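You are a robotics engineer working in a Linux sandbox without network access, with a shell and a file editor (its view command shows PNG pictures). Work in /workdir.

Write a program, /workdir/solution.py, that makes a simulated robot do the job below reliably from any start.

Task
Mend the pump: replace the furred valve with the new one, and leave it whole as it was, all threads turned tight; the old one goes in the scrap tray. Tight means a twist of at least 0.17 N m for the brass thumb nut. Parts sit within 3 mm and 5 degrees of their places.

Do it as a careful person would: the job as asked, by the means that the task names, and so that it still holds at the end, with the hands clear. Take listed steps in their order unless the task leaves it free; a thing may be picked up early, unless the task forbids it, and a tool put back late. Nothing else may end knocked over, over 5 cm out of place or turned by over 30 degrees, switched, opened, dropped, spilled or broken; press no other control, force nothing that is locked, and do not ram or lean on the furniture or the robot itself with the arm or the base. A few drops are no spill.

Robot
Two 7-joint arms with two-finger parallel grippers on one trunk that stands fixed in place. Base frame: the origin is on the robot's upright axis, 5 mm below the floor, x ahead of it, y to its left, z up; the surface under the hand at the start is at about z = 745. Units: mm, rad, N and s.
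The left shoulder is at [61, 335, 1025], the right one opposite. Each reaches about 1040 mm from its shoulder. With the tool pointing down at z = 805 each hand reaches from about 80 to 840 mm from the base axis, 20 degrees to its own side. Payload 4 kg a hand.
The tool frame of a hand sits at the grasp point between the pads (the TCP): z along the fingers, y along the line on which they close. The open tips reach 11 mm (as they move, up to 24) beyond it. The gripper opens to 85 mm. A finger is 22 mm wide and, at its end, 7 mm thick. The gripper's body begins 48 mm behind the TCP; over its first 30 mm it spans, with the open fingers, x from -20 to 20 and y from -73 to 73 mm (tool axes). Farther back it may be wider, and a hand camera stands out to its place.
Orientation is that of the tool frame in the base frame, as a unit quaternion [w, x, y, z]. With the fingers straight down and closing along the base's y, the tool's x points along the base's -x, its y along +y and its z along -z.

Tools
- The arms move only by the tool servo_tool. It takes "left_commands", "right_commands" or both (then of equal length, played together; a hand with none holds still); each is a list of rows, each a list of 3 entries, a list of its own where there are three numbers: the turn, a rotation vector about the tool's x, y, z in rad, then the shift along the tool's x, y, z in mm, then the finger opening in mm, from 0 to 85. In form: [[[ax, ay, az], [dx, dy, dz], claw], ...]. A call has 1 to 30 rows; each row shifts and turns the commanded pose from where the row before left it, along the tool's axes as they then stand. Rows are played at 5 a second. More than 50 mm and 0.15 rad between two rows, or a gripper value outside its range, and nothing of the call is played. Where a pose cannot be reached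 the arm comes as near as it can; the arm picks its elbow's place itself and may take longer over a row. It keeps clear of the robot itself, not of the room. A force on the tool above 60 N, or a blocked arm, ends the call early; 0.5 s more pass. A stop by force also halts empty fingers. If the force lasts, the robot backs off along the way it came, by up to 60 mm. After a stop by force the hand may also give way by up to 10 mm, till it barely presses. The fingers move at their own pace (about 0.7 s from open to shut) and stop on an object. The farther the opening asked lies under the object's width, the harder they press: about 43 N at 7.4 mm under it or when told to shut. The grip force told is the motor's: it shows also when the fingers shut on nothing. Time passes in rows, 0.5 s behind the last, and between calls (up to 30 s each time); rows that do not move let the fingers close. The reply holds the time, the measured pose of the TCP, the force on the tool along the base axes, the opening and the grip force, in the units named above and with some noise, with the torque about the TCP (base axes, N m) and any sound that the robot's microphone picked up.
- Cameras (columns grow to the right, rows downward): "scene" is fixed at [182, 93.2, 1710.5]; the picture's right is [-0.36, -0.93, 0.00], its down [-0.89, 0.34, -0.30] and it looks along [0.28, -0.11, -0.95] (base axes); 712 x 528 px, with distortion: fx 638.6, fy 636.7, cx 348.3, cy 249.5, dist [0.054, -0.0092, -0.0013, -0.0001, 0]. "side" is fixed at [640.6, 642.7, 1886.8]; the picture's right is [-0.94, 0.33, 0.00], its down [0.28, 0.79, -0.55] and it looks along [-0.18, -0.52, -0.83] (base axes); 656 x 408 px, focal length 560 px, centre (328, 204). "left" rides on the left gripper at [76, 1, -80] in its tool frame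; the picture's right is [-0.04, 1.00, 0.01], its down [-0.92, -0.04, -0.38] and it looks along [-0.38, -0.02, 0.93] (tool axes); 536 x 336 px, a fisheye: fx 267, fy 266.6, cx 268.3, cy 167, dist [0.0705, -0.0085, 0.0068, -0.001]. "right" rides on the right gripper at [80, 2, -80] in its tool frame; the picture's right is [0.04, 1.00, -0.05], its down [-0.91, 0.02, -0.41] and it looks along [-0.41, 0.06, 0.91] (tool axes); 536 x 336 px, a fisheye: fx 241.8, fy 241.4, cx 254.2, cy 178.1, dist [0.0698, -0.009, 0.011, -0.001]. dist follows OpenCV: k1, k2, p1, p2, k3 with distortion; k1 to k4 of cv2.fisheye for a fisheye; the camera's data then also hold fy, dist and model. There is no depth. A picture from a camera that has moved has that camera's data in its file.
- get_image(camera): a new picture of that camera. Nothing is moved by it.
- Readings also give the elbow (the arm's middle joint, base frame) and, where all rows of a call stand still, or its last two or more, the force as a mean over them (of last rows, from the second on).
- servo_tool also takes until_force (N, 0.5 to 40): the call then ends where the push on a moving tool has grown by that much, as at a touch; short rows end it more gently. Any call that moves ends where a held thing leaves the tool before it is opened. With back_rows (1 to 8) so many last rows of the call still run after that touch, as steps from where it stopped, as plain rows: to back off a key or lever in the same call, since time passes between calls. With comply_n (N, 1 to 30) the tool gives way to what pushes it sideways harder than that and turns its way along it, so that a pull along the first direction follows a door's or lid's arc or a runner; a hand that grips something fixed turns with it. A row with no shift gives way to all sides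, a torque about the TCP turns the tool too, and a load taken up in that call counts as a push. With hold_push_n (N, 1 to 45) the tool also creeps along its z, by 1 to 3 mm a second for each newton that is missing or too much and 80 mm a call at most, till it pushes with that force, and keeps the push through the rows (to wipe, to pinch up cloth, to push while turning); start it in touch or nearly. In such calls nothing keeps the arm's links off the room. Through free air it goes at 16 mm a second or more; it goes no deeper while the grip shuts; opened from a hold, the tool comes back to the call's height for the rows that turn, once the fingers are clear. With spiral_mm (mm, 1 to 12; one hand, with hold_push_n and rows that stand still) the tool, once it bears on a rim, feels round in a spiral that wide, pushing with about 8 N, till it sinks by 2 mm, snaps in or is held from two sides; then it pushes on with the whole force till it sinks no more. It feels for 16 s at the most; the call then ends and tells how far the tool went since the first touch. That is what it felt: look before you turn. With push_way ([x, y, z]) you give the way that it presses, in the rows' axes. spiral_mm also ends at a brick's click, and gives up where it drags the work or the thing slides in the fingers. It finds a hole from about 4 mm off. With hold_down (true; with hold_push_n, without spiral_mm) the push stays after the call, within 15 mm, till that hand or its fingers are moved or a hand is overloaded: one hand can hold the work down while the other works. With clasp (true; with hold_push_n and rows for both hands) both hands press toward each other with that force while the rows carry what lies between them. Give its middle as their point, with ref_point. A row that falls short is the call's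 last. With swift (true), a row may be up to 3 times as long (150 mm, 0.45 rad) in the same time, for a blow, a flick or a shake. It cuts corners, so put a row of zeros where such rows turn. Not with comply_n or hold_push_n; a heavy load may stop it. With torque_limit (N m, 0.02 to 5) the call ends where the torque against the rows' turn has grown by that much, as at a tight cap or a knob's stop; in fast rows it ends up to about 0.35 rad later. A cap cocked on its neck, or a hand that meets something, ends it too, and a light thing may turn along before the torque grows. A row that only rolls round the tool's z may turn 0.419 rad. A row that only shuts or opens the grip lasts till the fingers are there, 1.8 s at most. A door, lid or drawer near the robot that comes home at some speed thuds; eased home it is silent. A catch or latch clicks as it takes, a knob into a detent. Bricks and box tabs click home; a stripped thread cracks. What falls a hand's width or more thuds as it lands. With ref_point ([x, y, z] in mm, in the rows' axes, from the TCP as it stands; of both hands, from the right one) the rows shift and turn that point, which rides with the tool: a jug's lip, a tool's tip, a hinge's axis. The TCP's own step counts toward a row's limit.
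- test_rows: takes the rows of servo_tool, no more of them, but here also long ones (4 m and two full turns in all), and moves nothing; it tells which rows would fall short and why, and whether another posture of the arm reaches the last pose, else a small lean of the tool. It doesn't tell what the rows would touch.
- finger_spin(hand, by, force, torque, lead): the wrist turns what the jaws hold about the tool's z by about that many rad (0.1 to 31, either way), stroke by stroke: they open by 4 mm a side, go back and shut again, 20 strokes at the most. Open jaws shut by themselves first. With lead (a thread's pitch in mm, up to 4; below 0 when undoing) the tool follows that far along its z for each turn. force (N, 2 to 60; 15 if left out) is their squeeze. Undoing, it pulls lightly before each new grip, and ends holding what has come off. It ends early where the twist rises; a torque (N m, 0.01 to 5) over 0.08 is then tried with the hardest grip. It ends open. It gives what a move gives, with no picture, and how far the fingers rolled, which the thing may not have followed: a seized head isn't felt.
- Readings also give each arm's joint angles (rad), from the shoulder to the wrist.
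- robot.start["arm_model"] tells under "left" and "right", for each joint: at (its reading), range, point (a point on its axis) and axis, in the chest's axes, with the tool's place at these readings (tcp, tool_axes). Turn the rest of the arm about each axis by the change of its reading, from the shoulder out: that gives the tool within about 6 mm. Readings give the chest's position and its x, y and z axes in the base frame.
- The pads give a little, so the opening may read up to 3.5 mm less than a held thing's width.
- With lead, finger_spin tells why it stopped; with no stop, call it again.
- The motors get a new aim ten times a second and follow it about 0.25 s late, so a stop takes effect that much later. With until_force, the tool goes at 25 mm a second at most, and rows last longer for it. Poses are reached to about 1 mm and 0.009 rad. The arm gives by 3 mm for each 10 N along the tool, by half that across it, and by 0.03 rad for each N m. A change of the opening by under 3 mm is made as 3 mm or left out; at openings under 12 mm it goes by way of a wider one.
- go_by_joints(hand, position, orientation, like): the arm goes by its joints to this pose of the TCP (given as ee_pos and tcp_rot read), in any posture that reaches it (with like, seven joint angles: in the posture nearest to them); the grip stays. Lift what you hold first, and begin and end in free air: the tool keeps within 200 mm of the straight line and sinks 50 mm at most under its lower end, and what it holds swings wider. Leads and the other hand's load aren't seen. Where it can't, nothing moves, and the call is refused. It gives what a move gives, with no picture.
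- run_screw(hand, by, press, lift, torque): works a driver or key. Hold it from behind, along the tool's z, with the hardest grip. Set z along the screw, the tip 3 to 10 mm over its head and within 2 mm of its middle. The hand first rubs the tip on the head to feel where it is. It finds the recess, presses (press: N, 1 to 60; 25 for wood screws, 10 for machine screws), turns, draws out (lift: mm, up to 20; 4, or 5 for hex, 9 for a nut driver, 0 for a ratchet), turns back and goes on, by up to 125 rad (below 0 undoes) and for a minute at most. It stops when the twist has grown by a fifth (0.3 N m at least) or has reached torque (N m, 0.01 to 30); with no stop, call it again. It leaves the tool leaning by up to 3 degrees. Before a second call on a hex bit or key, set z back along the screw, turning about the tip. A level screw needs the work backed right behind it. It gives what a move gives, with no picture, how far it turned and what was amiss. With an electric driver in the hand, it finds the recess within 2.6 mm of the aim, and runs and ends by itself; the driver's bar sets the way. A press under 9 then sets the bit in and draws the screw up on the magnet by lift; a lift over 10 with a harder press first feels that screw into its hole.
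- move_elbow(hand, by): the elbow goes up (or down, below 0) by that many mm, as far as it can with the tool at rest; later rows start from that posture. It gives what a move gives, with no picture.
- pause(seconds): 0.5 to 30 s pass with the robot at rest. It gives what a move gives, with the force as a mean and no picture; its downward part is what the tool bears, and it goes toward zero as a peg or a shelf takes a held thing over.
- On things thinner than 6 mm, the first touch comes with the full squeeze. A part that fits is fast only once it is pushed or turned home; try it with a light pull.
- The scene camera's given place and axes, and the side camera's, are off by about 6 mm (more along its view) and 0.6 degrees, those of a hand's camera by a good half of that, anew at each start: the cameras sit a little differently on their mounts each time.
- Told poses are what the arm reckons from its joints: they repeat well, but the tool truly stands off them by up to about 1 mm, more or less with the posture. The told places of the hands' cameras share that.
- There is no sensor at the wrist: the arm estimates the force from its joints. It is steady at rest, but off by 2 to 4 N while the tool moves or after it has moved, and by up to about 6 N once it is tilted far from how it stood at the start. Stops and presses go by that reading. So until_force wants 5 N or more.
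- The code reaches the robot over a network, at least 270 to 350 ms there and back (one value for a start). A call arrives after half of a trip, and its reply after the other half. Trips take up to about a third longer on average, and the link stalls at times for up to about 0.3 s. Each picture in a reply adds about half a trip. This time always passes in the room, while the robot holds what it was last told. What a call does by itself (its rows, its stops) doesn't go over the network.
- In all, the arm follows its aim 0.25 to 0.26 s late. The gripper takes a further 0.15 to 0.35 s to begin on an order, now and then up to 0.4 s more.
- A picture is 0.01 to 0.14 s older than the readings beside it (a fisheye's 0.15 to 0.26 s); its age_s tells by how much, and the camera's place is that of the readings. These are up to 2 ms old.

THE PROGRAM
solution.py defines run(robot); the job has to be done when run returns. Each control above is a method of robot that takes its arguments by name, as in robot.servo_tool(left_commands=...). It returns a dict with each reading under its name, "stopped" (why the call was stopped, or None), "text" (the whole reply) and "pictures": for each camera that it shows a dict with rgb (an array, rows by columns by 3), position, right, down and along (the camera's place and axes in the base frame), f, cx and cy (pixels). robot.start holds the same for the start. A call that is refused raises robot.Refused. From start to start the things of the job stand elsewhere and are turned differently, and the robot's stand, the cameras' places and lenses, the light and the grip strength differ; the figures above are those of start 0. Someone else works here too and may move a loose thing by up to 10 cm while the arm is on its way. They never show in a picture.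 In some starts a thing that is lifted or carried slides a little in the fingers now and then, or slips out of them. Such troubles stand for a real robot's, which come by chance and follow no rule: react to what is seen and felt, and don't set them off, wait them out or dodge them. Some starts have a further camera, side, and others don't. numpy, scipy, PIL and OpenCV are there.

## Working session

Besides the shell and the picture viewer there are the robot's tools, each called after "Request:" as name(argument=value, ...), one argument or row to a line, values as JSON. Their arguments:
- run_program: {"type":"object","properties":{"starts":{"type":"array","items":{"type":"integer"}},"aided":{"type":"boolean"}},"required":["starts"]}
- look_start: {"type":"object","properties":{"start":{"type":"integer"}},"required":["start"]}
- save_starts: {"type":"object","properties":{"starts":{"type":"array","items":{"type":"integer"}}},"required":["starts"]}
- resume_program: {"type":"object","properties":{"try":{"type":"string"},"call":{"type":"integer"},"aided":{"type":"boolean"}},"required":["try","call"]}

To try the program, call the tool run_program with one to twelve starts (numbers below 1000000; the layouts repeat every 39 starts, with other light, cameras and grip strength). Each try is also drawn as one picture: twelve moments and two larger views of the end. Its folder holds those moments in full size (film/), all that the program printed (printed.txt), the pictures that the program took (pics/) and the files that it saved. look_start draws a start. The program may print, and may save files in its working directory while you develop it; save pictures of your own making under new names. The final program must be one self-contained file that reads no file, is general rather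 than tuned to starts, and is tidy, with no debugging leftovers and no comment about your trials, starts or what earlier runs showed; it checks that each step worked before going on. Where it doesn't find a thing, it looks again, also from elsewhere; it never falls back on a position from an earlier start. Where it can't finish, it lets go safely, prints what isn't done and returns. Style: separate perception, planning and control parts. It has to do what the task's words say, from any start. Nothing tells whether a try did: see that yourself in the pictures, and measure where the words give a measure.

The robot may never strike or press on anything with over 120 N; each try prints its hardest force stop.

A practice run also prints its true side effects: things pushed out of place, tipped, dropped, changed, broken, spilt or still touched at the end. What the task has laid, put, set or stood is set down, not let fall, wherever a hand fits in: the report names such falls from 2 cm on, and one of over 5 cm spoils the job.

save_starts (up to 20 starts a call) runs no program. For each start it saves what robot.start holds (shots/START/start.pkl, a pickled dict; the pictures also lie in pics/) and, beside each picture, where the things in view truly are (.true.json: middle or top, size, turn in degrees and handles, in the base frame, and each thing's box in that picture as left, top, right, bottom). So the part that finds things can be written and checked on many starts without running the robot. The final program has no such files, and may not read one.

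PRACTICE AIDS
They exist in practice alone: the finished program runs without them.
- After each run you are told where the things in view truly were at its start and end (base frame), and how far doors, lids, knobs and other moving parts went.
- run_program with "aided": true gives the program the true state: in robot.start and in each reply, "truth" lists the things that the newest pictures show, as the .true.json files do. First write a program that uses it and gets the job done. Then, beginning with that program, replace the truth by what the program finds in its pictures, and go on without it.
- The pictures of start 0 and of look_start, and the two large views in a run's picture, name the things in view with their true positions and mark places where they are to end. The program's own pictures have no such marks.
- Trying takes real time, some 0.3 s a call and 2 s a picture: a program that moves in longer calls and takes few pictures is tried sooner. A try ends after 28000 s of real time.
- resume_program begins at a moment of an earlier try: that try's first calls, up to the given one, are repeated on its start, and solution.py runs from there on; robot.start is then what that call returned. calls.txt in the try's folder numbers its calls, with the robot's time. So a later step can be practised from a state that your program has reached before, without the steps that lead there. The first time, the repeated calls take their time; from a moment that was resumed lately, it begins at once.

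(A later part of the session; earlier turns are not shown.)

Request:
run_program(
  starts=[2,4,5,6,9,13,20,21,24,28,36,38],
  aided=true,
)

```text
start 2: the program ran to its end; ended at 983 s after 313 calls; force stops 0; side effects: none; picture: runs/017_start2/film.png
truly, at the start (base frame, mm): valve middle [469.0, 100.0, 759.0], turned -46.0 degrees; pump head middle [504.0, -45.0, 860.0], turned -104.0 degrees; brass thumb nut middle [542.0, -55.0, 860.0], turned -61.0 degrees; brass thumb nut middle [476.0, 1.0, 861.0], turned -121.0 degrees; brass thumb nut middle [458.0, -73.0, 860.0], turned -52.0 degrees; pump scrap top [619.0, -118.0, 751.0], turned -69.0 degrees; spacer tube middle [390.0, -316.0, 797.0], turned -119.0 degrees; spacer tube middle [365.0, -361.0, 797.0], turned -119.0 degrees; spacer tube middle [340.0, -406.0, 797.0], turned -119.0 degrees; spacer holder middle [365.0, -361.0, 761.0], turned -119.0 degrees; scrap tray middle [619.0, -118.0, 759.0], turned -69.0 degrees; vent dome middle [527.0, -411.0, 766.0], turned -127.0 degrees; sealing washer middle [241.0, -365.0, 751.0], turned -87.0 degrees; sealing washer middle [263.0, -422.0, 751.0], turned -105.0 degrees
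truly, at the end (base frame, mm): valve middle [495.0, -43.0, 844.0], turned -44.0 degrees; pump head middle [504.0, -45.0, 860.0], turned -104.0 degrees; brass thumb nut middle [542.0, -55.0, 859.0], turned -67.0 degrees; brass thumb nut middle [476.0, 1.0, 859.0], turned -78.0 degrees; brass thumb nut middle [458.0, -73.0, 859.0], turned -54.0 degrees; furred valve middle [618.0, -118.0, 763.0], turned -104.0 degrees; pump scrap top [619.0, -118.0, 751.0], turned -69.0 degrees; spacer tube middle [340.0, -406.0, 797.0], turned -119.0 degrees; spacer tube middle [365.0, -361.0, 797.0], turned -119.0 degrees; thumb nut middle [197.0, -532.0, 755.0], turned -103.0 degrees; sealing washer middle [217.0, -484.0, 751.0], turned -150.0 degrees; sealing washer middle [263.0, -422.0, 751.0], turned -105.0 degrees; vent base middle [375.0, -651.0, 796.0], turned -158.0 degrees; spacer tube middle [390.0, -316.0, 797.0], turned -119.0 degrees; sealing washer middle [241.0, -365.0, 751.0], turned -87.0 degrees; spacer holder middle [365.0, -361.0, 761.0], turned -119.0 degrees
The pump is mended.
real 785 s, clock 983, calls 313

start 4: the program ran to its end; ended at 1081 s after 336 calls; force stops 0; side effects: none; picture: runs/017_start4/film.png
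truly, at the start (base frame, mm): valve middle [445.0, 138.0, 748.0], turned -22.0 degrees; pump head middle [504.0, -4.0, 851.0], turned -52.0 degrees; brass thumb nut middle [535.0, 20.0, 851.0], turned 6.0 degrees; brass thumb nut middle [450.0, 2.0, 851.0], turned 56.0 degrees; brass thumb nut middle [497.0, -58.0, 851.0], turned -87.0 degrees; pump scrap top [589.0, -115.0, 741.0], turned -40.0 degrees; scrap tray middle [589.0, -115.0, 749.0], turned -40.0 degrees; spacer tube middle [629.0, -346.0, 789.0], turned -18.0 degrees; red plug middle [496.0, 426.0, 743.0], turned -52.0 degrees
truly, at the end (base frame, mm): valve middle [498.0, -9.0, 834.0], turned -52.0 degrees; pump head middle [504.0, -4.0, 851.0], turned -52.0 degrees; brass thumb nut middle [535.0, 20.0, 849.0], turned 24.0 degrees; brass thumb nut middle [450.0, 2.0, 849.0], turned 63.0 degrees; brass thumb nut middle [497.0, -58.0, 849.0], turned -25.0 degrees; furred valve middle [591.0, -118.0, 752.0], turned -52.0 degrees; pump scrap top [589.0, -115.0, 741.0], turned -40.0 degrees; white plug middle [453.0, 481.0, 743.0], turned -52.0 degrees; red plug middle [496.0, 426.0, 743.0], turned -52.0 degrees
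The pump is mended.
real 848 s, clock 1081, calls 336

start 5: the program ran to its end; ended at 1099 s after 339 calls; force stops 0; side effects: none; picture: runs/017_start5/film.png
truly, at the start (base frame, mm): valve middle [370.0, 76.0, 745.0], turned 179.0 degrees; pump head middle [471.0, -47.0, 849.0], turned -84.0 degrees; brass thumb nut middle [510.0, -43.0, 847.0], turned -84.0 degrees; brass thumb nut middle [428.0, -13.0, 847.0], turned -84.0 degrees; brass thumb nut middle [436.0, -90.0, 849.0], turned 97.0 degrees; pump scrap top [486.0, -183.0, 737.0], turned -93.0 degrees; spacer tube middle [396.0, -420.0, 780.0], turned -45.0 degrees; scrap tray middle [486.0, -183.0, 745.0], turned -93.0 degrees; spacer tube middle [431.0, -454.0, 780.0], turned -45.0 degrees; sealing washer middle [348.0, -379.0, 737.0], turned -88.0 degrees; spacer tube middle [465.0, -489.0, 780.0], turned -45.0 degrees
truly, at the end (base frame, mm): valve middle [462.0, -48.0, 832.0], turned 156.0 degrees; pump head middle [471.0, -47.0, 849.0], turned -84.0 degrees; brass thumb nut middle [510.0, -43.0, 847.0], turned 152.0 degrees; brass thumb nut middle [428.0, -13.0, 847.0], turned -178.0 degrees; brass thumb nut middle [436.0, -90.0, 847.0], turned -161.0 degrees; furred valve middle [486.0, -183.0, 749.0], turned -84.0 degrees; pump scrap top [486.0, -183.0, 737.0], turned -93.0 degrees; spacer tube middle [396.0, -420.0, 780.0], turned -45.0 degrees; spacer tube middle [431.0, -454.0, 780.0], turned -45.0 degrees; spacer tube middle [465.0, -489.0, 780.0], turned -45.0 degrees; sealing washer middle [343.0, -465.0, 737.0], turned -88.0 degrees; sealing washer middle [381.0, -508.0, 737.0], turned -89.0 degrees; thumb nut middle [416.0, -567.0, 740.0],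 turned -101.0 degrees; spacer holder middle [431.0, -454.0, 746.0], turned -45.0 degrees; sealing washer middle [348.0, -379.0, 737.0], turned -88.0 degrees; vent base middle [562.0, -648.0, 782.0], turned -114.0 degrees
The pump is mended.
real 885 s, clock 1099, calls 339

start 6: the program ran to its end; ended at 1242 s after 417 calls; force stops 0; side effects: none; picture: runs/017_start6/film.png
truly, at the start (base frame, mm): valve middle [428.0, 21.0, 750.0], turned -141.0 degrees; pump head middle [495.0, -59.0, 852.0], turned -99.0 degrees; brass thumb nut middle [533.0, -65.0, 851.0], turned -99.0 degrees; brass thumb nut middle [463.0, -15.0, 851.0], turned -99.0 degrees; brass thumb nut middle [451.0, -90.0, 851.0], turned -99.0 degrees; pump scrap top [584.0, -171.0, 743.0], turned 131.0 degrees; spacer tube middle [373.0, -404.0, 786.0], turned -96.0 degrees; spacer tube middle [368.0, -453.0, 786.0], turned -96.0 degrees; sealing washer middle [275.0, -352.0, 743.0], turned -125.0 degrees; scrap tray middle [584.0, -171.0, 751.0], turned 131.0 degrees; spacer tube middle [362.0, -501.0, 786.0], turned -96.0 degrees
truly, at the end (base frame, mm): valve middle [486.0, -57.0, 836.0], turned -159.0 degrees; pump head middle [495.0, -59.0, 852.0], turned -99.0 degrees; brass thumb nut middle [533.0, -65.0, 851.0], turned 139.0 degrees; brass thumb nut middle [463.0, -15.0, 851.0], turned 107.0 degrees; brass thumb nut middle [451.0, -90.0, 851.0], turned 128.0 degrees; furred valve middle [585.0, -171.0, 754.0], turned -99.0 degrees; pump scrap top [584.0, -171.0, 743.0], turned 131.0 degrees; spacer tube middle [362.0, -501.0, 786.0], turned -96.0 degrees; spacer tube middle [368.0, -453.0, 786.0], turned -96.0 degrees; spacer tube middle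 [373.0, -404.0, 786.0], turned -96.0 degrees; sealing washer middle [312.0, -549.0, 743.0], turned -70.0 degrees; sealing washer middle [310.0, -435.0, 743.0], turned -57.0 degrees; spacer holder middle [368.0, -453.0, 751.0], turned -96.0 degrees; thumb nut middle [309.0, -626.0, 746.0], turned -66.0 degrees; sealing washer middle [275.0, -352.0, 743.0], turned -125.0 degrees; vent base middle [465.0, -626.0, 787.0], turned -137.0 degrees
Setback: the new valve slipped out of the fingers.
Setback: the pump head has shifted in the fingers.
Setback: the pump head did not go home.
Setback: the thumb nut is no longer where it was.
The pump is mended.
real 1009 s, clock 1242, calls 417

start 9: the program ran to its end; ended at 999 s after 316 calls; force stops 0; side effects: none; picture: runs/017_start9/film.png
truly, at the start (base frame, mm): valve middle [431.0, 86.0, 759.0], turned 110.0 degrees; pump head middle [520.0, -27.0, 863.0], turned -79.0 degrees; brass thumb nut middle [559.0, -20.0, 862.0], turned 90.0 degrees; brass thumb nut middle [474.0, 3.0, 862.0], turned -79.0 degrees; brass thumb nut middle [488.0, -73.0, 862.0], turned -79.0 degrees; pump scrap top [665.0, -41.0, 751.0], turned 135.0 degrees; scrap tray middle [665.0, -41.0, 759.0], turned 135.0 degrees; spacer tube middle [526.0, -342.0, 795.0], turned -82.0 degrees
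truly, at the end (base frame, mm): valve middle [511.0, -29.0, 846.0], turned 100.0 degrees; pump head middle [520.0, -27.0, 863.0], turned -79.0 degrees; brass thumb nut middle [559.0, -20.0, 862.0], turned -81.0 degrees; brass thumb nut middle [474.0, 3.0, 862.0], turned 39.0 degrees; brass thumb nut middle [488.0, -73.0, 862.0], turned 55.0 degrees; furred valve middle [664.0, -38.0, 763.0], turned -79.0 degrees; pump scrap top [665.0, -41.0, 751.0], turned 135.0 degrees; sealing washer middle [417.0, -444.0, 751.0], turned -35.0 degrees; sealing washer middle [456.0, -416.0, 751.0], turned -68.0 degrees; spacer tube middle [540.0, -442.0, 795.0], turned -82.0 degrees; thumb nut middle [498.0, -585.0, 754.0], turned -42.0 degrees; sealing washer middle [505.0, -501.0, 751.0], turned -104.0 degrees; spacer tube middle [533.0, -392.0, 795.0], turned -82.0 degrees; spacer tube middle [526.0, -342.0, 795.0], turned -82.0 degrees; spacer holder middle [533.0, -392.0, 760.0], turned -82.0 degrees
The pump is mended.
real 817 s, clock 999, calls 316

start 13: the program ran to its end; ended at 991 s after 309 calls; force stops 0; side effects: none; picture: runs/017_start13/film.png
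truly, at the start (base frame, mm): valve middle [541.0, 30.0, 752.0], turned -27.0 degrees; pump head middle [665.0, -70.0, 857.0], turned -51.0 degrees; brass thumb nut middle [696.0, -45.0, 856.0], turned -51.0 degrees; brass thumb nut middle [609.0, -65.0, 856.0], turned -51.0 degrees; brass thumb nut middle [658.0, -126.0, 857.0], turned -85.0 degrees; pump scrap top [682.0, 91.0, 744.0], turned 46.0 degrees; scrap tray middle [682.0, 91.0, 752.0], turned 46.0 degrees
truly, at the end (base frame, mm): valve middle [657.0, -75.0, 841.0], turned -51.0 degrees; pump head middle [665.0, -70.0, 857.0], turned -51.0 degrees; brass thumb nut middle [696.0, -45.0, 856.0], turned -38.0 degrees; brass thumb nut middle [609.0, -65.0, 856.0], turned -45.0 degrees; brass thumb nut middle [658.0, -126.0, 856.0], turned -26.0 degrees; furred valve middle [681.0, 92.0, 756.0], turned -51.0 degrees; pump scrap top [682.0, 91.0, 744.0], turned 46.0 degrees
The pump is mended.
real 815 s, clock 991, calls 309

start 20: the program ran to its end; ended at 789 s after 299 calls; force stops 0; side effects: none; picture: runs/017_start20/film.png
truly, at the start (base frame, mm): valve middle [628.0, 159.0, 746.0], turned 141.0 degrees; pump head middle [673.0, 1.0, 851.0], turned -57.0 degrees; brass thumb nut middle [706.0, 23.0, 850.0], turned -143.0 degrees; brass thumb nut middle [618.0, 11.0, 849.0], turned -57.0 degrees; brass thumb nut middle [661.0, -54.0, 851.0], turned 110.0 degrees; pump scrap top [706.0, -160.0, 738.0], turned 97.0 degrees
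truly, at the end (base frame, mm): valve middle [631.0, 157.0, 746.0], turned 123.0 degrees; pump head middle [512.0, 59.0, 757.0], turned -77.0 degrees; brass thumb nut middle [722.0, 117.0, 741.0], turned -161.0 degrees; brass thumb nut middle [542.0, -65.0, 741.0], turned -124.0 degrees; brass thumb nut middle [577.0, -128.0, 741.0], turned 168.0 degrees; furred valve middle [707.0, -160.0, 750.0], turned -57.0 degrees; pump scrap top [706.0, -160.0, 738.0], turned 97.0 degrees
Setback: nothing was felt under the hand.
Setback: nothing was felt under the hand.
Setback: nothing was felt under the hand.
Setback: nothing was felt under the hand.
Setback: nothing was felt under the hand.
Setback: nothing was felt under the hand.
Not done: fit the new valve; fit the pump head; screw on thumb nut 1; screw on thumb nut 2; screw on thumb nut 3; see that the furred valve is still in the tray.
real 578 s, clock 789, calls 299

start 21: the program ran to its end; ended at 1156 s after 356 calls; force stops 0; side effects: none; picture: runs/017_start21/film.png
truly, at the start (base frame, mm): valve middle [316.0, -3.0, 746.0], turned -86.0 degrees; pump head middle [449.0, 99.0, 849.0], turned -79.0 degrees; brass thumb nut middle [488.0, 107.0, 848.0], turned -79.0 degrees; brass thumb nut middle [403.0, 130.0, 848.0], turned -79.0 degrees; brass thumb nut middle [418.0, 54.0, 848.0], turned 120.0 degrees; pump scrap top [322.0, 122.0, 738.0], turned -148.0 degrees; spacer tube middle [404.0, -183.0, 781.0], turned -52.0 degrees; spacer tube middle [434.0, -222.0, 781.0], turned -52.0 degrees; scrap tray middle [322.0, 122.0, 746.0], turned -148.0 degrees; spacer tube middle [464.0, -260.0, 781.0], turned -52.0 degrees; spacer holder middle [434.0, -222.0, 746.0], turned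 -52.0 degrees
truly, at the end (base frame, mm): valve middle [440.0, 97.0, 833.0], turned -79.0 degrees; pump head middle [450.0, 99.0, 849.0], turned -79.0 degrees; brass thumb nut middle [488.0, 107.0, 848.0], turned 105.0 degrees; brass thumb nut middle [403.0, 130.0, 848.0], turned 94.0 degrees; brass thumb nut middle [418.0, 54.0, 848.0], turned -5.0 degrees; furred valve middle [323.0, 121.0, 749.0], turned -154.0 degrees; pump scrap top [322.0, 122.0, 738.0], turned -148.0 degrees; thumb nut middle [464.0, -491.0, 741.0], turned -129.0 degrees; sealing washer middle [419.0, -406.0, 738.0], turned -37.0 degrees; sealing washer middle [356.0, -362.0, 738.0], turned -104.0 degrees; sealing washer middle [346.0, -289.0, 738.0], turned -98.0 degrees; spacer tube middle [464.0, -260.0, 781.0], turned -52.0 degrees; spacer tube middle [434.0, -222.0, 781.0], turned -52.0 degrees
The pump is mended.
real 956 s, clock 1156, calls 356

start 24: the program ran to its end; ended at 1062 s after 335 calls; force stops 0; side effects: none; picture: runs/017_start24/film.png
truly, at the start (base frame, mm): valve middle [390.0, 17.0, 750.0], turned -105.0 degrees; pump head middle [472.0, -4.0, 852.0], turned -99.0 degrees; brass thumb nut middle [510.0, -10.0, 852.0], turned 80.0 degrees; brass thumb nut middle [439.0, 40.0, 851.0], turned -99.0 degrees; brass thumb nut middle [427.0, -36.0, 851.0], turned -99.0 degrees; pump scrap top [593.0, 3.0, 742.0], turned 150.0 degrees; spacer tube middle [312.0, -261.0, 786.0], turned -73.0 degrees; spacer tube middle [327.0, -309.0, 786.0], turned -73.0 degrees; spacer tube middle [342.0, -356.0, 786.0], turned -73.0 degrees; spacer holder middle [327.0, -309.0, 751.0], turned -73.0 degrees; vent dome middle [551.0, -377.0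, 759.0], turned -20.0 degrees
truly, at the end (base frame, mm): valve middle [462.0, -2.0, 836.0], turned -99.0 degrees; pump head middle [471.0, -4.0, 852.0], turned -99.0 degrees; brass thumb nut middle [510.0, -10.0, 851.0], turned 142.0 degrees; brass thumb nut middle [439.0, 40.0, 851.0], turned 86.0 degrees; brass thumb nut middle [427.0, -36.0, 851.0], turned 44.0 degrees; furred valve middle [594.0, 4.0, 753.0], turned -98.0 degrees; pump scrap top [593.0, 3.0, 742.0], turned 150.0 degrees; spacer tube middle [342.0, -356.0, 786.0], turned -73.0 degrees; sealing washer middle [257.0, -501.0, 742.0], turned -144.0 degrees; thumb nut middle [223.0, -546.0, 745.0], turned -93.0 degrees; vent base middle [380.0, -568.0, 786.0], turned -54.0 degrees; sealing washer middle [287.0, -400.0, 742.0], turned -64.0 degrees; spacer tube middle [327.0, -309.0, 786.0], turned -73.0 degrees; sealing washer middle [242.0, -365.0, 742.0], turned -62.0 degrees; spacer tube middle [312.0, -261.0, 786.0], turned -73.0 degrees; spacer holder middle [327.0, -309.0, 751.0], turned -73.0 degrees
The pump is mended.
real 877 s, clock 1062, calls 335

start 28: the program ran to its end; ended at 1064 s after 333 calls; force stops 0; side effects: none; picture: runs/017_start28/film.png
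truly, at the start (base frame, mm): valve middle [519.0, 314.0, 751.0], turned -49.0 degrees; pump head middle [449.0, 150.0, 856.0], turned -77.0 degrees; brass thumb nut middle [488.0, 159.0, 855.0], turned -77.0 degrees; brass thumb nut middle [402.0, 179.0, 856.0], turned 48.0 degrees; brass thumb nut middle [419.0, 103.0, 855.0], turned 62.0 degrees; pump scrap top [482.0, 9.0, 743.0], turned -71.0 degrees; spacer tube middle [444.0, -193.0, 790.0], turned -61.0 degrees; scrap tray middle [482.0, 9.0, 752.0], turned -71.0 degrees; spacer tube middle [469.0, -238.0, 790.0], turned -61.0 degrees; sealing washer middle [366.0, -231.0, 743.0], turned -113.0 degrees; spacer tube middle [494.0, -284.0, 790.0], turned -61.0 degrees; leaflet middle [722.0, 219.0, 881.0], turned -81.0 degrees; spacer holder middle [469.0, -238.0, 753.0], turned -61.0 degrees; vent dome middle [618.0, -124.0, 760.0], turned -71.0 degrees
truly, at the end (base frame, mm): valve middle [440.0, 148.0, 840.0], turned -77.0 degrees; pump head middle [450.0, 151.0, 856.0], turned -77.0 degrees; brass thumb nut middle [488.0, 159.0, 855.0], turned -131.0 degrees; brass thumb nut middle [402.0, 179.0, 855.0], turned 65.0 degrees; brass thumb nut middle [419.0, 103.0, 855.0], turned 25.0 degrees; furred valve middle [484.0, 10.0, 755.0], turned -77.0 degrees; pump scrap top [482.0, 9.0, 743.0], turned -71.0 degrees; thumb nut middle [414.0, -453.0, 747.0], turned -76.0 degrees; sealing washer middle [401.0, -398.0, 743.0], turned -61.0 degrees; sealing washer middle [371.0, -308.0, 743.0], turned -25.0 degrees; spacer tube middle [494.0, -284.0, 790.0], turned -61.0 degrees; spacer tube middle [469.0, -238.0, 790.0], turned -61.0 degrees
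The pump is mended.
real 857 s, clock 1064, calls 333

start 36: the program ran to its end; ended at 850 s after 339 calls; force stops 0; side effects: none; picture: runs/017_start36/film.png
truly, at the start (base frame, mm): valve middle [560.0, 128.0, 751.0], turned -127.0 degrees; pump head middle [665.0, -8.0, 854.0], turned -97.0 degrees; brass thumb nut middle [704.0, -13.0, 854.0], turned -159.0 degrees; brass thumb nut middle [630.0, 35.0, 854.0], turned -51.0 degrees; brass thumb nut middle [621.0, -41.0, 853.0], turned -97.0 degrees; pump scrap top [584.0, -113.0, 743.0], turned -144.0 degrees; spacer tube middle [553.0, -263.0, 787.0], turned -112.0 degrees; spacer tube middle [535.0, -309.0, 787.0], turned -112.0 degrees; spacer tube middle [516.0, -354.0, 787.0], turned -112.0 degrees; spacer holder middle [535.0, -309.0, 752.0], turned -112.0 degrees; sealing washer middle [465.0, -326.0, 744.0], turned -96.0 degrees; sealing washer middle [454.0, -430.0, 744.0], turned -123.0 degrees; scrap tray middle [584.0, -113.0, 751.0], turned -144.0 degrees; vent dome middle [701.0, -311.0, 760.0], turned -110.0 degrees; sealing washer middle [509.0, -506.0, 744.0], turned -136.0 degrees; thumb nut middle [465.0, -571.0, 747.0], turned -136.0 degrees
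truly, at the end (base frame, mm): 
Setback: the thumb nut slipped out of the fingers.
Setback: the new valve slipped out of the fingers.
Setback: the pump head did not go home.
Setback: nothing was felt under the hand.
Setback: nothing was felt under the hand.
Setback: nothing was felt under the hand.
Setback: nothing was felt under the hand.
Setback: nothing was felt under the hand.
Setback: nothing was felt under the hand.
Setback: nothing was felt under the hand.
Setback: nothing was felt under the hand.
Setback: nothing was felt under the hand.
Setback: nothing was felt under the hand.
Setback: nothing was felt under the hand.
Setback: nothing was felt under the hand.
Not done: screw on thumb nut 1; screw on thumb nut 2; screw on thumb nut 3; see that the furred valve is still in the tray.
real 654 s, clock 850, calls 339

start 38: the program ran to its end; ended at 966 s after 317 calls; force stops 0; side effects: none; picture: runs/017_start38/film.png
truly, at the start (base frame, mm): valve middle [333.0, 75.0, 752.0], turned 161.0 degrees; pump head middle [455.0, 17.0, 853.0], turned -92.0 degrees; brass thumb nut middle [494.0, 16.0, 851.0], turned -92.0 degrees; brass thumb nut middle [418.0, 56.0, 851.0], turned -2.0 degrees; brass thumb nut middle [416.0, -19.0, 852.0], turned 149.0 degrees; pump scrap top [575.0, -14.0, 744.0], turned 75.0 degrees; spacer tube middle [370.0, -302.0, 792.0], turned -61.0 degrees; spacer tube middle [396.0, -349.0, 792.0], turned -61.0 degrees; vent dome middle [576.0, -319.0, 759.0], turned -84.0 degrees; spacer tube middle [422.0, -396.0, 792.0], turned -61.0 degrees; spacer holder middle [396.0, -349.0, 754.0], turned -61.0 degrees; scrap tray middle [575.0, -14.0, 752.0], turned 75.0 degrees; sealing washer middle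 [321.0, -363.0, 744.0], turned -122.0 degrees; sealing washer middle [281.0, -409.0, 744.0], turned -91.0 degrees; vent base middle [512.0, -517.0, 789.0], turned -92.0 degrees; leaflet middle [824.0, 11.0, 882.0], turned -92.0 degrees
truly, at the end (base frame, mm): valve middle [446.0, 18.0, 836.0], turned 149.0 degrees; pump head middle [456.0, 17.0, 853.0], turned -92.0 degrees; brass thumb nut middle [494.0, 16.0, 851.0], turned 39.0 degrees; brass thumb nut middle [418.0, 56.0, 851.0], turned 150.0 degrees; brass thumb nut middle [416.0, -19.0, 851.0], turned -12.0 degrees; furred valve middle [575.0, -13.0, 755.0], turned -92.0 degrees; pump scrap top [575.0, -14.0, 744.0], turned 75.0 degrees; thumb nut middle [333.0, -516.0, 748.0], turned -37.0 degrees; spacer tube middle [422.0, -396.0, 792.0], turned -61.0 degrees; sealing washer middle [271.0, -499.0, 744.0], turned -50.0 degrees; spacer tube middle [396.0, -349.0, 792.0], turned -61.0 degrees; sealing washer middle [281.0, -409.0, 744.0], turned -91.0 degrees; spacer tube middle [370.0, -302.0, 792.0], turned -61.0 degrees; sealing washer middle [321.0, -363.0, 744.0], turned -122.0 degrees; spacer holder middle [396.0, -349.0, 754.0], turned -61.0 degrees; vent base middle [512.0, -517.0, 789.0], turned -92.0 degrees
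The pump is mended.
real 795 s, clock 966, calls 317
```

```bash
cd /workdir && cat > dev/lg.sh <<'EOF'
# lg.sh run pattern before after [nth] [width]
f=/workdir/runs/$1/log.txt; n=$(grep -n -- "$2" $f | sed -n "${5:-1}p" | cut -d: -f1); sed -n "$((n-$3)),$((n+$4))p" $f | sed 's/  */ /g;s/the force on the tool changed.*/FORCE/;s/the torque grew.*/TORQUE/;s/ (\(left\|right\) hand)//' | cut -c1-${6:-150}
EOF
sh dev/lg.sh 017_start20 "nothing was felt" 10 1; echo; sh dev/lg.sh 017_start36 "nothing was felt" 14 40; for s in 2 13 20 36 28 38; do echo $s $(grep -A2 "> thread_holds" runs/017_start$s/log.txt | grep " \. " | sed 's/.*F \[\(.*\)\] T.*/\1/' | awk '{printf "%s ",$3}'); done
```

```text
 173 536.3 . l 14 [640.9 102.1 891.3] y165 l0.3 F [-1.7 1.6 -0.4] T 0.03 w 13.9 g 42.4 left hand out of reach, approached as far as the arm can: row 8
 174 537.5 . l 2 [640.6 102. 890.8] y165 l0.3 F [-1.5 1.7 -0.4] T 0.02 w 13.9 g 41.9
 174 537.5 > check_hold
 175 537.5 PIC 28 check_hold [('valve', [641.0, 102.0, 890.0], 135.0, 0)]
 175 537.5 fit new valve 2 rays d [-0.1 0. -0. ] dyaw 0.4 [Pose([640.5 102. 877. ] yaw 45.8 tilt 0.5 s0.00) 0.11]
 175 537.5 > feel 834.98 3 12
 175 537.5 > approach [664.9 -4.2 817.6] 1.50 12 20.40
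 176 539.2 . l 24 [640.6 102. 890.8] y165 l0.3 F [-1.5 1.7 -0.4] T 0.03 w 13.9 g 41.9 left hand out of reach, approached as far as the arm can: row 1 
 177 540.5 . l 2 [640.6 102. 890.8] y165 l0.3 F [-1.4 1.5 -0.4] T 0.03 w 13.9 g 41.9
 177 540.5 < approach False
 177 540.5 ! feel Trouble('nothing was felt under the hand')
 177 540.5 ! insert Trouble('nothing was felt under the hand')

 262 737.0 . r 4 [574.1 23.7 797.2] y0 l20.0 F [-0.2 -0.9 -0.9] T -0.1 w 23.4 g 43.0
 262 737.0 > park
 262 737.0 > set_down [ 721.5 -124.6 739.5]
 263 742.0 . r 28 [681.3 -84.3 894.2] y-87 l19.8 F [-1.9 1.4 -2.1] T 0.0 w 23.4 g 43.2 right hand out of reach, approached as far as the arm can: row 
 264 743.2 . r 2 [681.3 -84.2 894.2] y-87 l19.8 F [-1.7 1.3 -1.5] T 0.02 w 23.4 g 42.7
 264 743.2 > approach [ 721.5 -124.6 756.7]
 265 744.7 . r 8 [682.5 -85.9 890.7] y-88 l19.8 F [ 0.3 1.2 -1.9] T -0.06 w 23.4 g 42.5 right hand out of reach, approached as far as the arm can: row
 266 746.0 . r 2 [682.5 -85.9 890.7] y-88 l19.8 F [ 0.2 1.2 -1.9] T -0.07 w 23.4 g 43.1
 266 746.0 < approach False
 266 746.0 > feel 745.66 5
 266 746.0 > approach [ 721.5 -124.6 734.7] 1.50 5.00 16.00
 267 747.4 . r 18 [683. -88.3 883.8] y-90 l19.6 F [-1.5 1.3 0.5] T 0.04 w 23.4 g 42.9 right hand out of reach, approached as far as the arm can: row 1
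 268 748.7 . r 2 [683. -88.7 883.6] y-90 l19.8 F [-0.7 1.7 -0.8] T 0.06 w 23.4 g 42.5
 268 748.7 < approach False
 268 748.7 ! feel Trouble('nothing was felt under the hand')
 268 748.7 ! set_down Trouble('nothing was felt under the hand')
 268 748.7 ! park Trouble('nothing was felt under the hand')
 268 748.7 ! put_aside Trouble('nothing was felt under the hand')
 268 748.7 ! fetch Trouble('nothing was felt under the hand')
 268 748.7 > park
 268 748.7 > set_down [ 721.5 -124.6 739.5]
 269 750.2 . r 17 [684.1 -90.7 876.9] y-91 l19.7 F [0.7 0.3 0. ] T -0.18 w 23.4 g 42.0 right hand out of reach, approached as far as the arm can: row 
 270 751.5 . r 2 [684.1 -90.7 876.8] y-91 l19.7 F [ 0.6 0.2 -0.1] T -0.17 w 23.4 g 42.8
 270 751.5 > approach [ 721.5 -124.6 756.7]
 271 753.1 . r 8 [685. -92.8 872.9] y-93 l19.6 F [-0.1 1.7 -0.9] T 0.06 w 23.4 g 43.0 right hand out of reach, approached as far as the arm can: row 1
 272 754.3 . r 2 [685. -92.8 872.9] y-93 l19.6 F [-0.2 1.7 -0.9] T 0.04 w 23.4 g 42.8
 272 754.3 < approach False
 272 754.3 > feel 745.66 5
 272 754.3 > approach [ 721.5 -124.6 734.7] 1.50 5.00 16.00
 273 755.8 . r 18 [686.3 -94.6 867.1] y-94 l19.6 F [-0.5 1. -1.6] T -0.06 w 23.4 g 43.1 right hand out of reach, approached as far as the arm can: row
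 274 757.1 . r 2 [686.3 -94.6 867.1] y-94 l19.6 F [-0.5 1. -1.5] T -0.07 w 23.4 g 42.4
 274 757.1 < approach False
 274 757.1 ! feel Trouble('nothing was felt under the hand')
 274 757.1 ! set_down Trouble('nothing was felt under the hand')
 274 757.1 ! park Trouble('nothing was felt under the hand')
 274 757.1 > park
 274 757.1 > set_down [ 721.5 -124.6 739.5]
 275 758.6 . r 17 [686.5 -96.7 861. ] y-95 l19.6 F [-1.1 0.2 0.1] T 0.0 w 23.4 g 42.8 right hand out of reach, approached as far as the arm can: row 1
 276 759.9 . r 2 [686.5 -96.7 861.1] y-95 l19.6 F [-1.1 0.2 0. ] T 0.0 w 23.4 g 42.9
 276 759.9 > approach [ 721.5 -124.6 756.7]
 277 761.5 . r 7 [687.6 -99. 856.5] y-96 l19.5 F [ 0.4 -0.3 -0.4] T -0.08 w 23.4 g 42.3 right hand out of reach, approached as far as the arm can: row
 278 762.8 . r 2 [687.6 -99. 856.6] y-96 l19.5 F [ 0.4 -0.3 -0.4] T -0.06 w 23.4 g 42.8
 278 762.8 < approach False
 278 762.8 > feel 745.66 5
 278 762.8 > approach [ 721.5 -124.6 734.7] 1.50 5.00 16.00
 279 764.4 . r 17 [ 688. -100.3 851.3] y-97 l19.5 F [-1.2 0.5 -0.5] T -0.02 w 23.4 g 43.2 right hand out of reach, approached as far as the arm can: r
 280 765.6 . r 2 [ 688. -100.4 851.2] y-97 l19.5 F [-1.2 0.5 -0.5] T -0.02 w 23.4 g 41.9
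 280 765.6 < approach False
 280 765.6 ! feel Trouble('nothing was felt under the hand')
 280 765.6 ! set_down Trouble('nothing was felt under the hand')
 280 765.6 ! park Trouble('nothing was felt under the hand')
 280 765.6 > park
 280 765.6 > set_down [ 721.5 -124.6 739.5]
 281 767.2 . r 16 [ 689.2 -102.5 846.5] y-99 l19.3 F [-0.2 2.9 -0.7] T -0.01 w 23.4 g 42.5 right hand out of reach, approached as far as the arm can: 
 282 768.4 . r 2 [ 689.1 -102.5 846.4] y-99 l19.3 F [-0.2 2.9 -0.8] T -0.01 w 23.4 g 42.7
2 -11.7 -8.7 -10.8 -11.5 -10.4 -1. -7.8 -8.8 -9. -8.9 0.9 -12.2 -14.2 -10.9 -10.3 -12.6 -1.1 -7.1 -7.1 -10.3
13 -8. -5. -6.4 -5.5 -5.6 -0.3 -11. -11.6 -11.5 -12.6 -11.4 -0.3 -7.1 -8. -5.3 -7.5 -1.3 -10.9 -12.2 -9.
20 -9. -7.8 -7.9 -9.6 -6.7 -1.1 -13. -12.1 -11.3 -12. -11.8 -12.4 -1.7 -10.4 -9.5 -6.8 -12.8 -1.1
36 -8.7 -8.8 -9.2 -8.7 -8.8 -0.3 -9.3 -12. -11.4 -11. -10.8 -10.5 0.9 -10.5 -11. -9.8 -9. -8.6 -9.5 -11. -0.5
28 -12. -13.1 -13.8 -15.2 -15. -15. -14.1 -2.5 -11.1 -14.9 -13.9 -12.7 -11.8 -1.3 -11.9 -15. -15.1 -12.4 -13. -14.1 -1.3 -11.6 -15.5 -11.2
38 -11.7 -8.2 -9.6 -12.1 -9.2 -9.2 -0.2 -12.3 -10.4 -12.2 -10.2 -9.8 -10.1 0. -9.5 -9.7 -12.1 -12.3 -9.8 -0.5 -11.7 -13.6 -8.5
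```

```bash
cd /workdir && wc -l src/*.py && cat src/a_head.py src/c_planning.py
```

```text
  136 src/a_head.py
  353 src/b_perception.py
  174 src/c_planning.py
  909 src/d_control.py
 1572 total
"""Mend the pump: swap its furred valve for the new one and close it up again.

Lengths are in mm, angles in rad, places in the robot's base frame. A hand's
"tip" is the point midway between its finger ends. Its yaw is 0 when it points
down with its camera on the side of the robot; a tilt swings the wrist over to
the camera's side.
"""
import math
from dataclasses import dataclass, replace
from functools import partial
from typing import Callable, Optional

import cv2
import numpy as np
from scipy import ndimage
from scipy.optimize import least_squares
from scipy.spatial.transform import Rotation

UP = np.array([0.0, 0.0, 1.0])
TAU = 2 * math.pi


class Trouble(Exception):
    """A step did not work out."""


def rotation(vector):
    return Rotation.from_rotvec(vector).as_matrix()


def wrap(angle, period=TAU):
    return (angle + period / 2) % period - period / 2


def heading(angle):
    """Level unit vector, or one for each angle."""
    return np.stack([np.cos(angle), np.sin(angle), np.zeros_like(angle)], -1)


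def around(count):
    return np.arange(count) * TAU / count


def bearing(vector):
    return math.atan2(vector[1], vector[0])


def apart(a, b):
    """Distance as seen from above."""
    return np.linalg.norm(np.asarray(a)[..., :2] - np.asarray(b)[..., :2], axis=-1)


def at_height(point, z):
    return np.array([point[0], point[1], z], float)


# ---------------------------------------------------------------------------
# The things of the job, at their nominal size
# ---------------------------------------------------------------------------

ROUGH_BENCH = np.array([550.0, 0.0, 745.0])     # where the search begins

# Heights over the bench in the assembled pump.
SEAT_HEIGHT = 86.0
BODY_HEIGHT = 92.0
PLATE_HEIGHT = 105.3
THREAD_START = 112.1       # of the foot of a nut that has just caught
STUD_HEIGHT = 114.0
KNOB_HEIGHT = 136.2

BODY_RADIUS = 38.5
LUG_RADIUS = 12.0
BARB_REACH = 68.0
LUGS = 48.3 * heading(np.radians([0.0, 128.0, -128.0]))
THREAD_PITCH = 1.0

TRAY_SIZE = (99.0, 124.0)
TRAY_HEIGHT = 24.0
TRAY_FLOOR = 4.0


def brass_tone(rgb):
    return np.minimum(rgb[..., 0], 1.3 * rgb[..., 1]) - rgb[..., 2]


def light_tone(rgb):
    return rgb[..., :2].mean(-1)


def blue_tone(rgb):
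    return np.maximum(rgb[..., 2] - rgb[..., 0], 0)


def white_tone(rgb):
    """High on white, low on red, whatever the shade."""
    return 100 * np.minimum((rgb[..., 1] + 5) / (rgb[..., 0] + 5), 1)


@dataclass(frozen=True)
class Shape:
    """A loose part. It is known by round marks (holes or dots) on a level face."""
    name: str
    tone: Callable          # high on the face, low in a mark
    marks: np.ndarray       # their places, from the part's axis
    mark_radius: float
    rings: tuple            # the face shows at these distances from a mark
    face: float             # height of the face over the part's foot
    height: float
    radius: float
    grip_width: float
    grip_height: float      # of the finger tips over the foot
    symmetry: float         # it looks the same when turned by this
    least_score: float      # of a sighting that is worth a closer look

    def scaled(self, scale):
        lengths = ('marks', 'mark_radius', 'face', 'height', 'radius', 'grip_width', 'grip_height')
        return replace(self, rings=tuple(scale * ring for ring in self.rings),
                       **{name: scale * getattr(self, name) for name in lengths})

    def marks_at(self, foot, yaw):
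        return foot + self.face * UP + self.marks @ rotation(yaw * UP).T


NUT = Shape('thumb nut', light_tone, np.zeros((1, 3)), mark_radius=2.8, rings=(6.0, 8.5),
            face=14.3, height=14.3, radius=12.0, grip_width=23.4, grip_height=2.0,
            symmetry=TAU / 12, least_score=0.27)
NUT_ON_STUD = replace(NUT, tone=brass_tone)
HEAD = Shape('pump head', blue_tone, LUGS, mark_radius=3.3, rings=(7.0,),
             face=13.3, height=44.2, radius=BARB_REACH, grip_width=26.8, grip_height=19.0,
             symmetry=TAU, least_score=0.2)
NEW_VALVE = Shape('new valve', white_tone, 17.3 * heading(around(6) + TAU / 12), mark_radius=6.7,
                  rings=(8.6,), face=11.5, height=23.2, radius=27.0, grip_width=13.5,
                  grip_height=13.7, symmetry=TAU / 6, least_score=0.11)
OLD_VALVE = replace(NEW_VALVE, name='furred valve', tone=brass_tone, grip_height=14.2)


# ---------------------------------------------------------------------------
# Planning
# ---------------------------------------------------------------------------

TIP_LENGTH = 24.0           # from the TCP to the ends of nearly shut fingers
FINGER_WIDTH = 22.0
WRIST_LENGTH = 333.5        # from the finger ends to the wrist joint
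ARM_LENGTH = 731.0          # from the shoulder to the wrist joint, just short of straight
ARM_FOLDED = 270.0
YAW_RANGE = 2.75            # either side of the wrist's middle position
POINTING_DOWN = np.diag([-1.0, 1.0, -1.0])
GRIP_PLAY = 10.0            # how much wider than a part the fingers open


@dataclass
class Pump:
    """The pump as one arm has measured it."""
    foot: np.ndarray
    yaw: float
    scale: float
    studs: np.ndarray

    def level(self, height):
        return self.foot[2] + self.scale * height

    def on_axis(self, height):
        return at_height(self.foot, self.level(height))

    def on_stud(self, index, height):
        return at_height(self.studs[index], self.level(height))

    def columns(self, closed):
        """Upright cylinders (x, y, radius, bottom, top) that enclose the pump."""
        top = PLATE_HEIGHT + NUT.height + 3 if closed else STUD_HEIGHT
        columns = [(self.foot, BODY_RADIUS, 0, PLATE_HEIGHT)]
        columns += [(stud, LUG_RADIUS, 70, top) for stud in self.studs]
        if closed:
            barbs = self.foot + (BARB_REACH - 10) * heading(self.yaw + np.radians([90, -90]))
            columns += [(barb, 12, BODY_HEIGHT, PLATE_HEIGHT) for barb in barbs]
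            columns += [(self.foot, HEAD.grip_width / 2, 0, KNOB_HEIGHT)]
        return [(*place[:2], self.scale * radius, self.level(low), self.level(high))
                for place, radius, low, high in columns]


@dataclass(eq=False)
class Part:
    shape: Shape
    pose: Pose                          # where it was last known to be
    fitted: bool = True                 # whether it sits in the pump
    fallen: bool = False                # whether it lies as it fell
    spot: Optional[np.ndarray] = None   # its place on the bench

    def columns(self, foot):
        x, y, z = foot
        return [(x, y, self.shape.radius, z, z + self.shape.face),
                (x, y, self.shape.grip_width / 2, z, z + self.shape.height)]


class Reach:
    """What one arm can get at, and how its hand has to stand there."""

    def __init__(self, side):
        self.sign = 1 if side == 'left' else -1
        self.shoulder = np.array([60.0, 330.0 * self.sign, 1025.0])
        self.rest = np.array([300.0, 520.0 * self.sign, 1060.0])

    def span(self, tips):
        return np.linalg.norm(tips + WRIST_LENGTH * UP - self.shoulder, axis=-1)

    def shortfall(self, tips):
        """By how much the upright hand fails to reach these places."""
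        span = self.span(tips)
        return np.maximum(0, np.maximum(span - ARM_LENGTH, ARM_FOLDED - span))

    def middle_yaw(self, tip):
        return bearing(tip - self.shoulder) + self.sign * math.pi

    def nearest_yaw(self, tip, yaw):
        """The yaw in the wrist's range that faces most nearly the given way."""
        middle = self.middle_yaw(tip)
        return middle + np.clip(wrap(yaw - middle), -YAW_RANGE, YAW_RANGE)

    def axes(self, tip, yaw, tilt):
        """The hand's axes. It leans away from the shoulder as far as the distance demands."""
        way = tip - self.shoulder
        length = np.linalg.norm(way)
        cosine = (length ** 2 + WRIST_LENGTH ** 2 - ARM_LENGTH ** 2) / (2 * length * WRIST_LENGTH)
        lean = max(0.0, math.acos(-way[2] / length) - math.acos(np.clip(cosine, -1, 1)))
        return (rotation(lean * heading(bearing(way) - math.pi / 2)) @ rotation(yaw * UP)
                @ rotation([0, -tilt, 0]) @ POINTING_DOWN)

    def least_turn(self, tip, yaw, symmetry, start):
        """Of the yaws that are like this one, the nearest to `start` in the wrist's range."""
        middle = self.middle_yaw(tip)
        spare = max(0.0, YAW_RANGE - symmetry / 2)
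        start = np.clip(start, middle - spare, middle + spare)
        return start + wrap(yaw - start, symmetry)


def hand_spheres(tip, axes, opening):
    """Middles and radii of spheres that enclose fingers, wrist and camera."""
    half = opening / 2
    fingers = ((half + 2, 10, 9), (half + 5, 30, 12), (half + 16, 55, 18), (40, 85, 22))
    wrist = [(0, 0, -125, 42), (0, 0, -170, 46), (80, 0, -112, 25), (75, 0, -185, 45)]
    spheres = np.array(wrist + [(0, side * y, -back, radius)
                                for side in (1, -1) for y, back, radius in fingers])
    return tip + spheres[:, :3] @ axes.T, spheres[:, 3]


def grip_point(shape, foot, tilt):
    """Where the tip goes to grip a part. The corners of tilted fingers need more height."""
    return foot + (shape.grip_height + FINGER_WIDTH / 2 * abs(math.sin(tilt))) * UP


def marks_hidden(shape, turn):
    """How badly a part that is held at this turn against the hand hides its marks."""
    facing = -shape.marks @ heading(-turn) / (np.linalg.norm(shape.marks[0]) + 1e-9)
    return 1 - np.sort(facing)[-2:][0]


class Surroundings:
    """What a hand or a part has to keep clear of."""

    def __init__(self, bench, columns):
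        self.bench, self.room = bench, bench.room()
        self.columns = np.array(columns)

    def stance_cost(self, reach, shape, foot, yaw, tilt):
        """High where the hand comes near a thing, hangs over unknown ground or is overturned."""
        tip = grip_point(shape, foot, tilt)
        middles, radii = hand_spheres(tip, reach.axes(tip, yaw, tilt), shape.grip_width + GRIP_PLAY)
        across = apart(middles[:, None], self.columns) - self.columns[:, 2]
        z = middles[:, 2:]
        upward = np.maximum(self.columns[:, 3] - z, z - self.columns[:, 4])
        clearance = (np.hypot(np.maximum(across, 0), np.maximum(upward, 0)) - radii[:, None]).min()
        overhang = (radii - self.bench.value(self.room, middles)).max()
        twist = abs(yaw - reach.middle_yaw(tip))
        return (4 * max(0, 20 - clearance) + 30 * max(0, 5 - clearance) + 0.2 * max(0, overhang)
                + twist + 1000 * max(0, twist - YAW_RANGE))

    def stance_to_grip(self, reach, part, dislike):
        """The best yaw and tilt for gripping a loose part; `dislike` rates a yaw besides."""
        shape, pose = part.shape, part.pose
        middle = reach.middle_yaw(pose.foot)

        def cost(stance):
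            yaw, tilt = stance
            return (self.stance_cost(reach, shape, pose.foot, yaw, tilt) + dislike(yaw)
                    + 30 * marks_hidden(shape, pose.yaw - yaw) + 100 * (tilt > 0) + 100 * tilt)

        yaws = middle + wrap(pose.yaw + around(12) - middle)
        return min(((yaw, tilt) for yaw in yaws for tilt in (0.0, 0.2, 0.35, 0.5)), key=cost)

    def yaw_to_set_down(self, reach, shape, foot, tilt, start):
        """The best yaw for setting a part down, for a hand that now has the yaw `start`."""
        middle = reach.middle_yaw(foot)
        return min(middle + wrap(start + around(36) - middle), key=lambda yaw:
                   self.stance_cost(reach, shape, foot, yaw, tilt) + 15 * abs(yaw - start))

    def parking_spot(self, radius, source, reaches):
        """Bare bench for a thing of this radius: near where it comes from, with room all round."""
        points, room = self.bench.points, self.room
        for column in self.columns:
            room = np.minimum(room, apart(points, column) - column[2])
        spare = room - max(radius, 30)
        cost = 2 * np.maximum(0, 25 - spare) + 0.25 * apart(points, source)
        for reach, weight in zip(reaches, (10, 1)):
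            cost += weight * reach.shortfall(points + 1.3 * KNOB_HEIGHT * UP)
        cost[(spare < 3) | (apart(points, self.bench.centre) < 135)] = np.inf
        if not np.isfinite(cost.min()):
            raise Trouble('there is no free place on the bench')
        return points[np.unravel_index(np.argmin(cost), cost.shape)]
```

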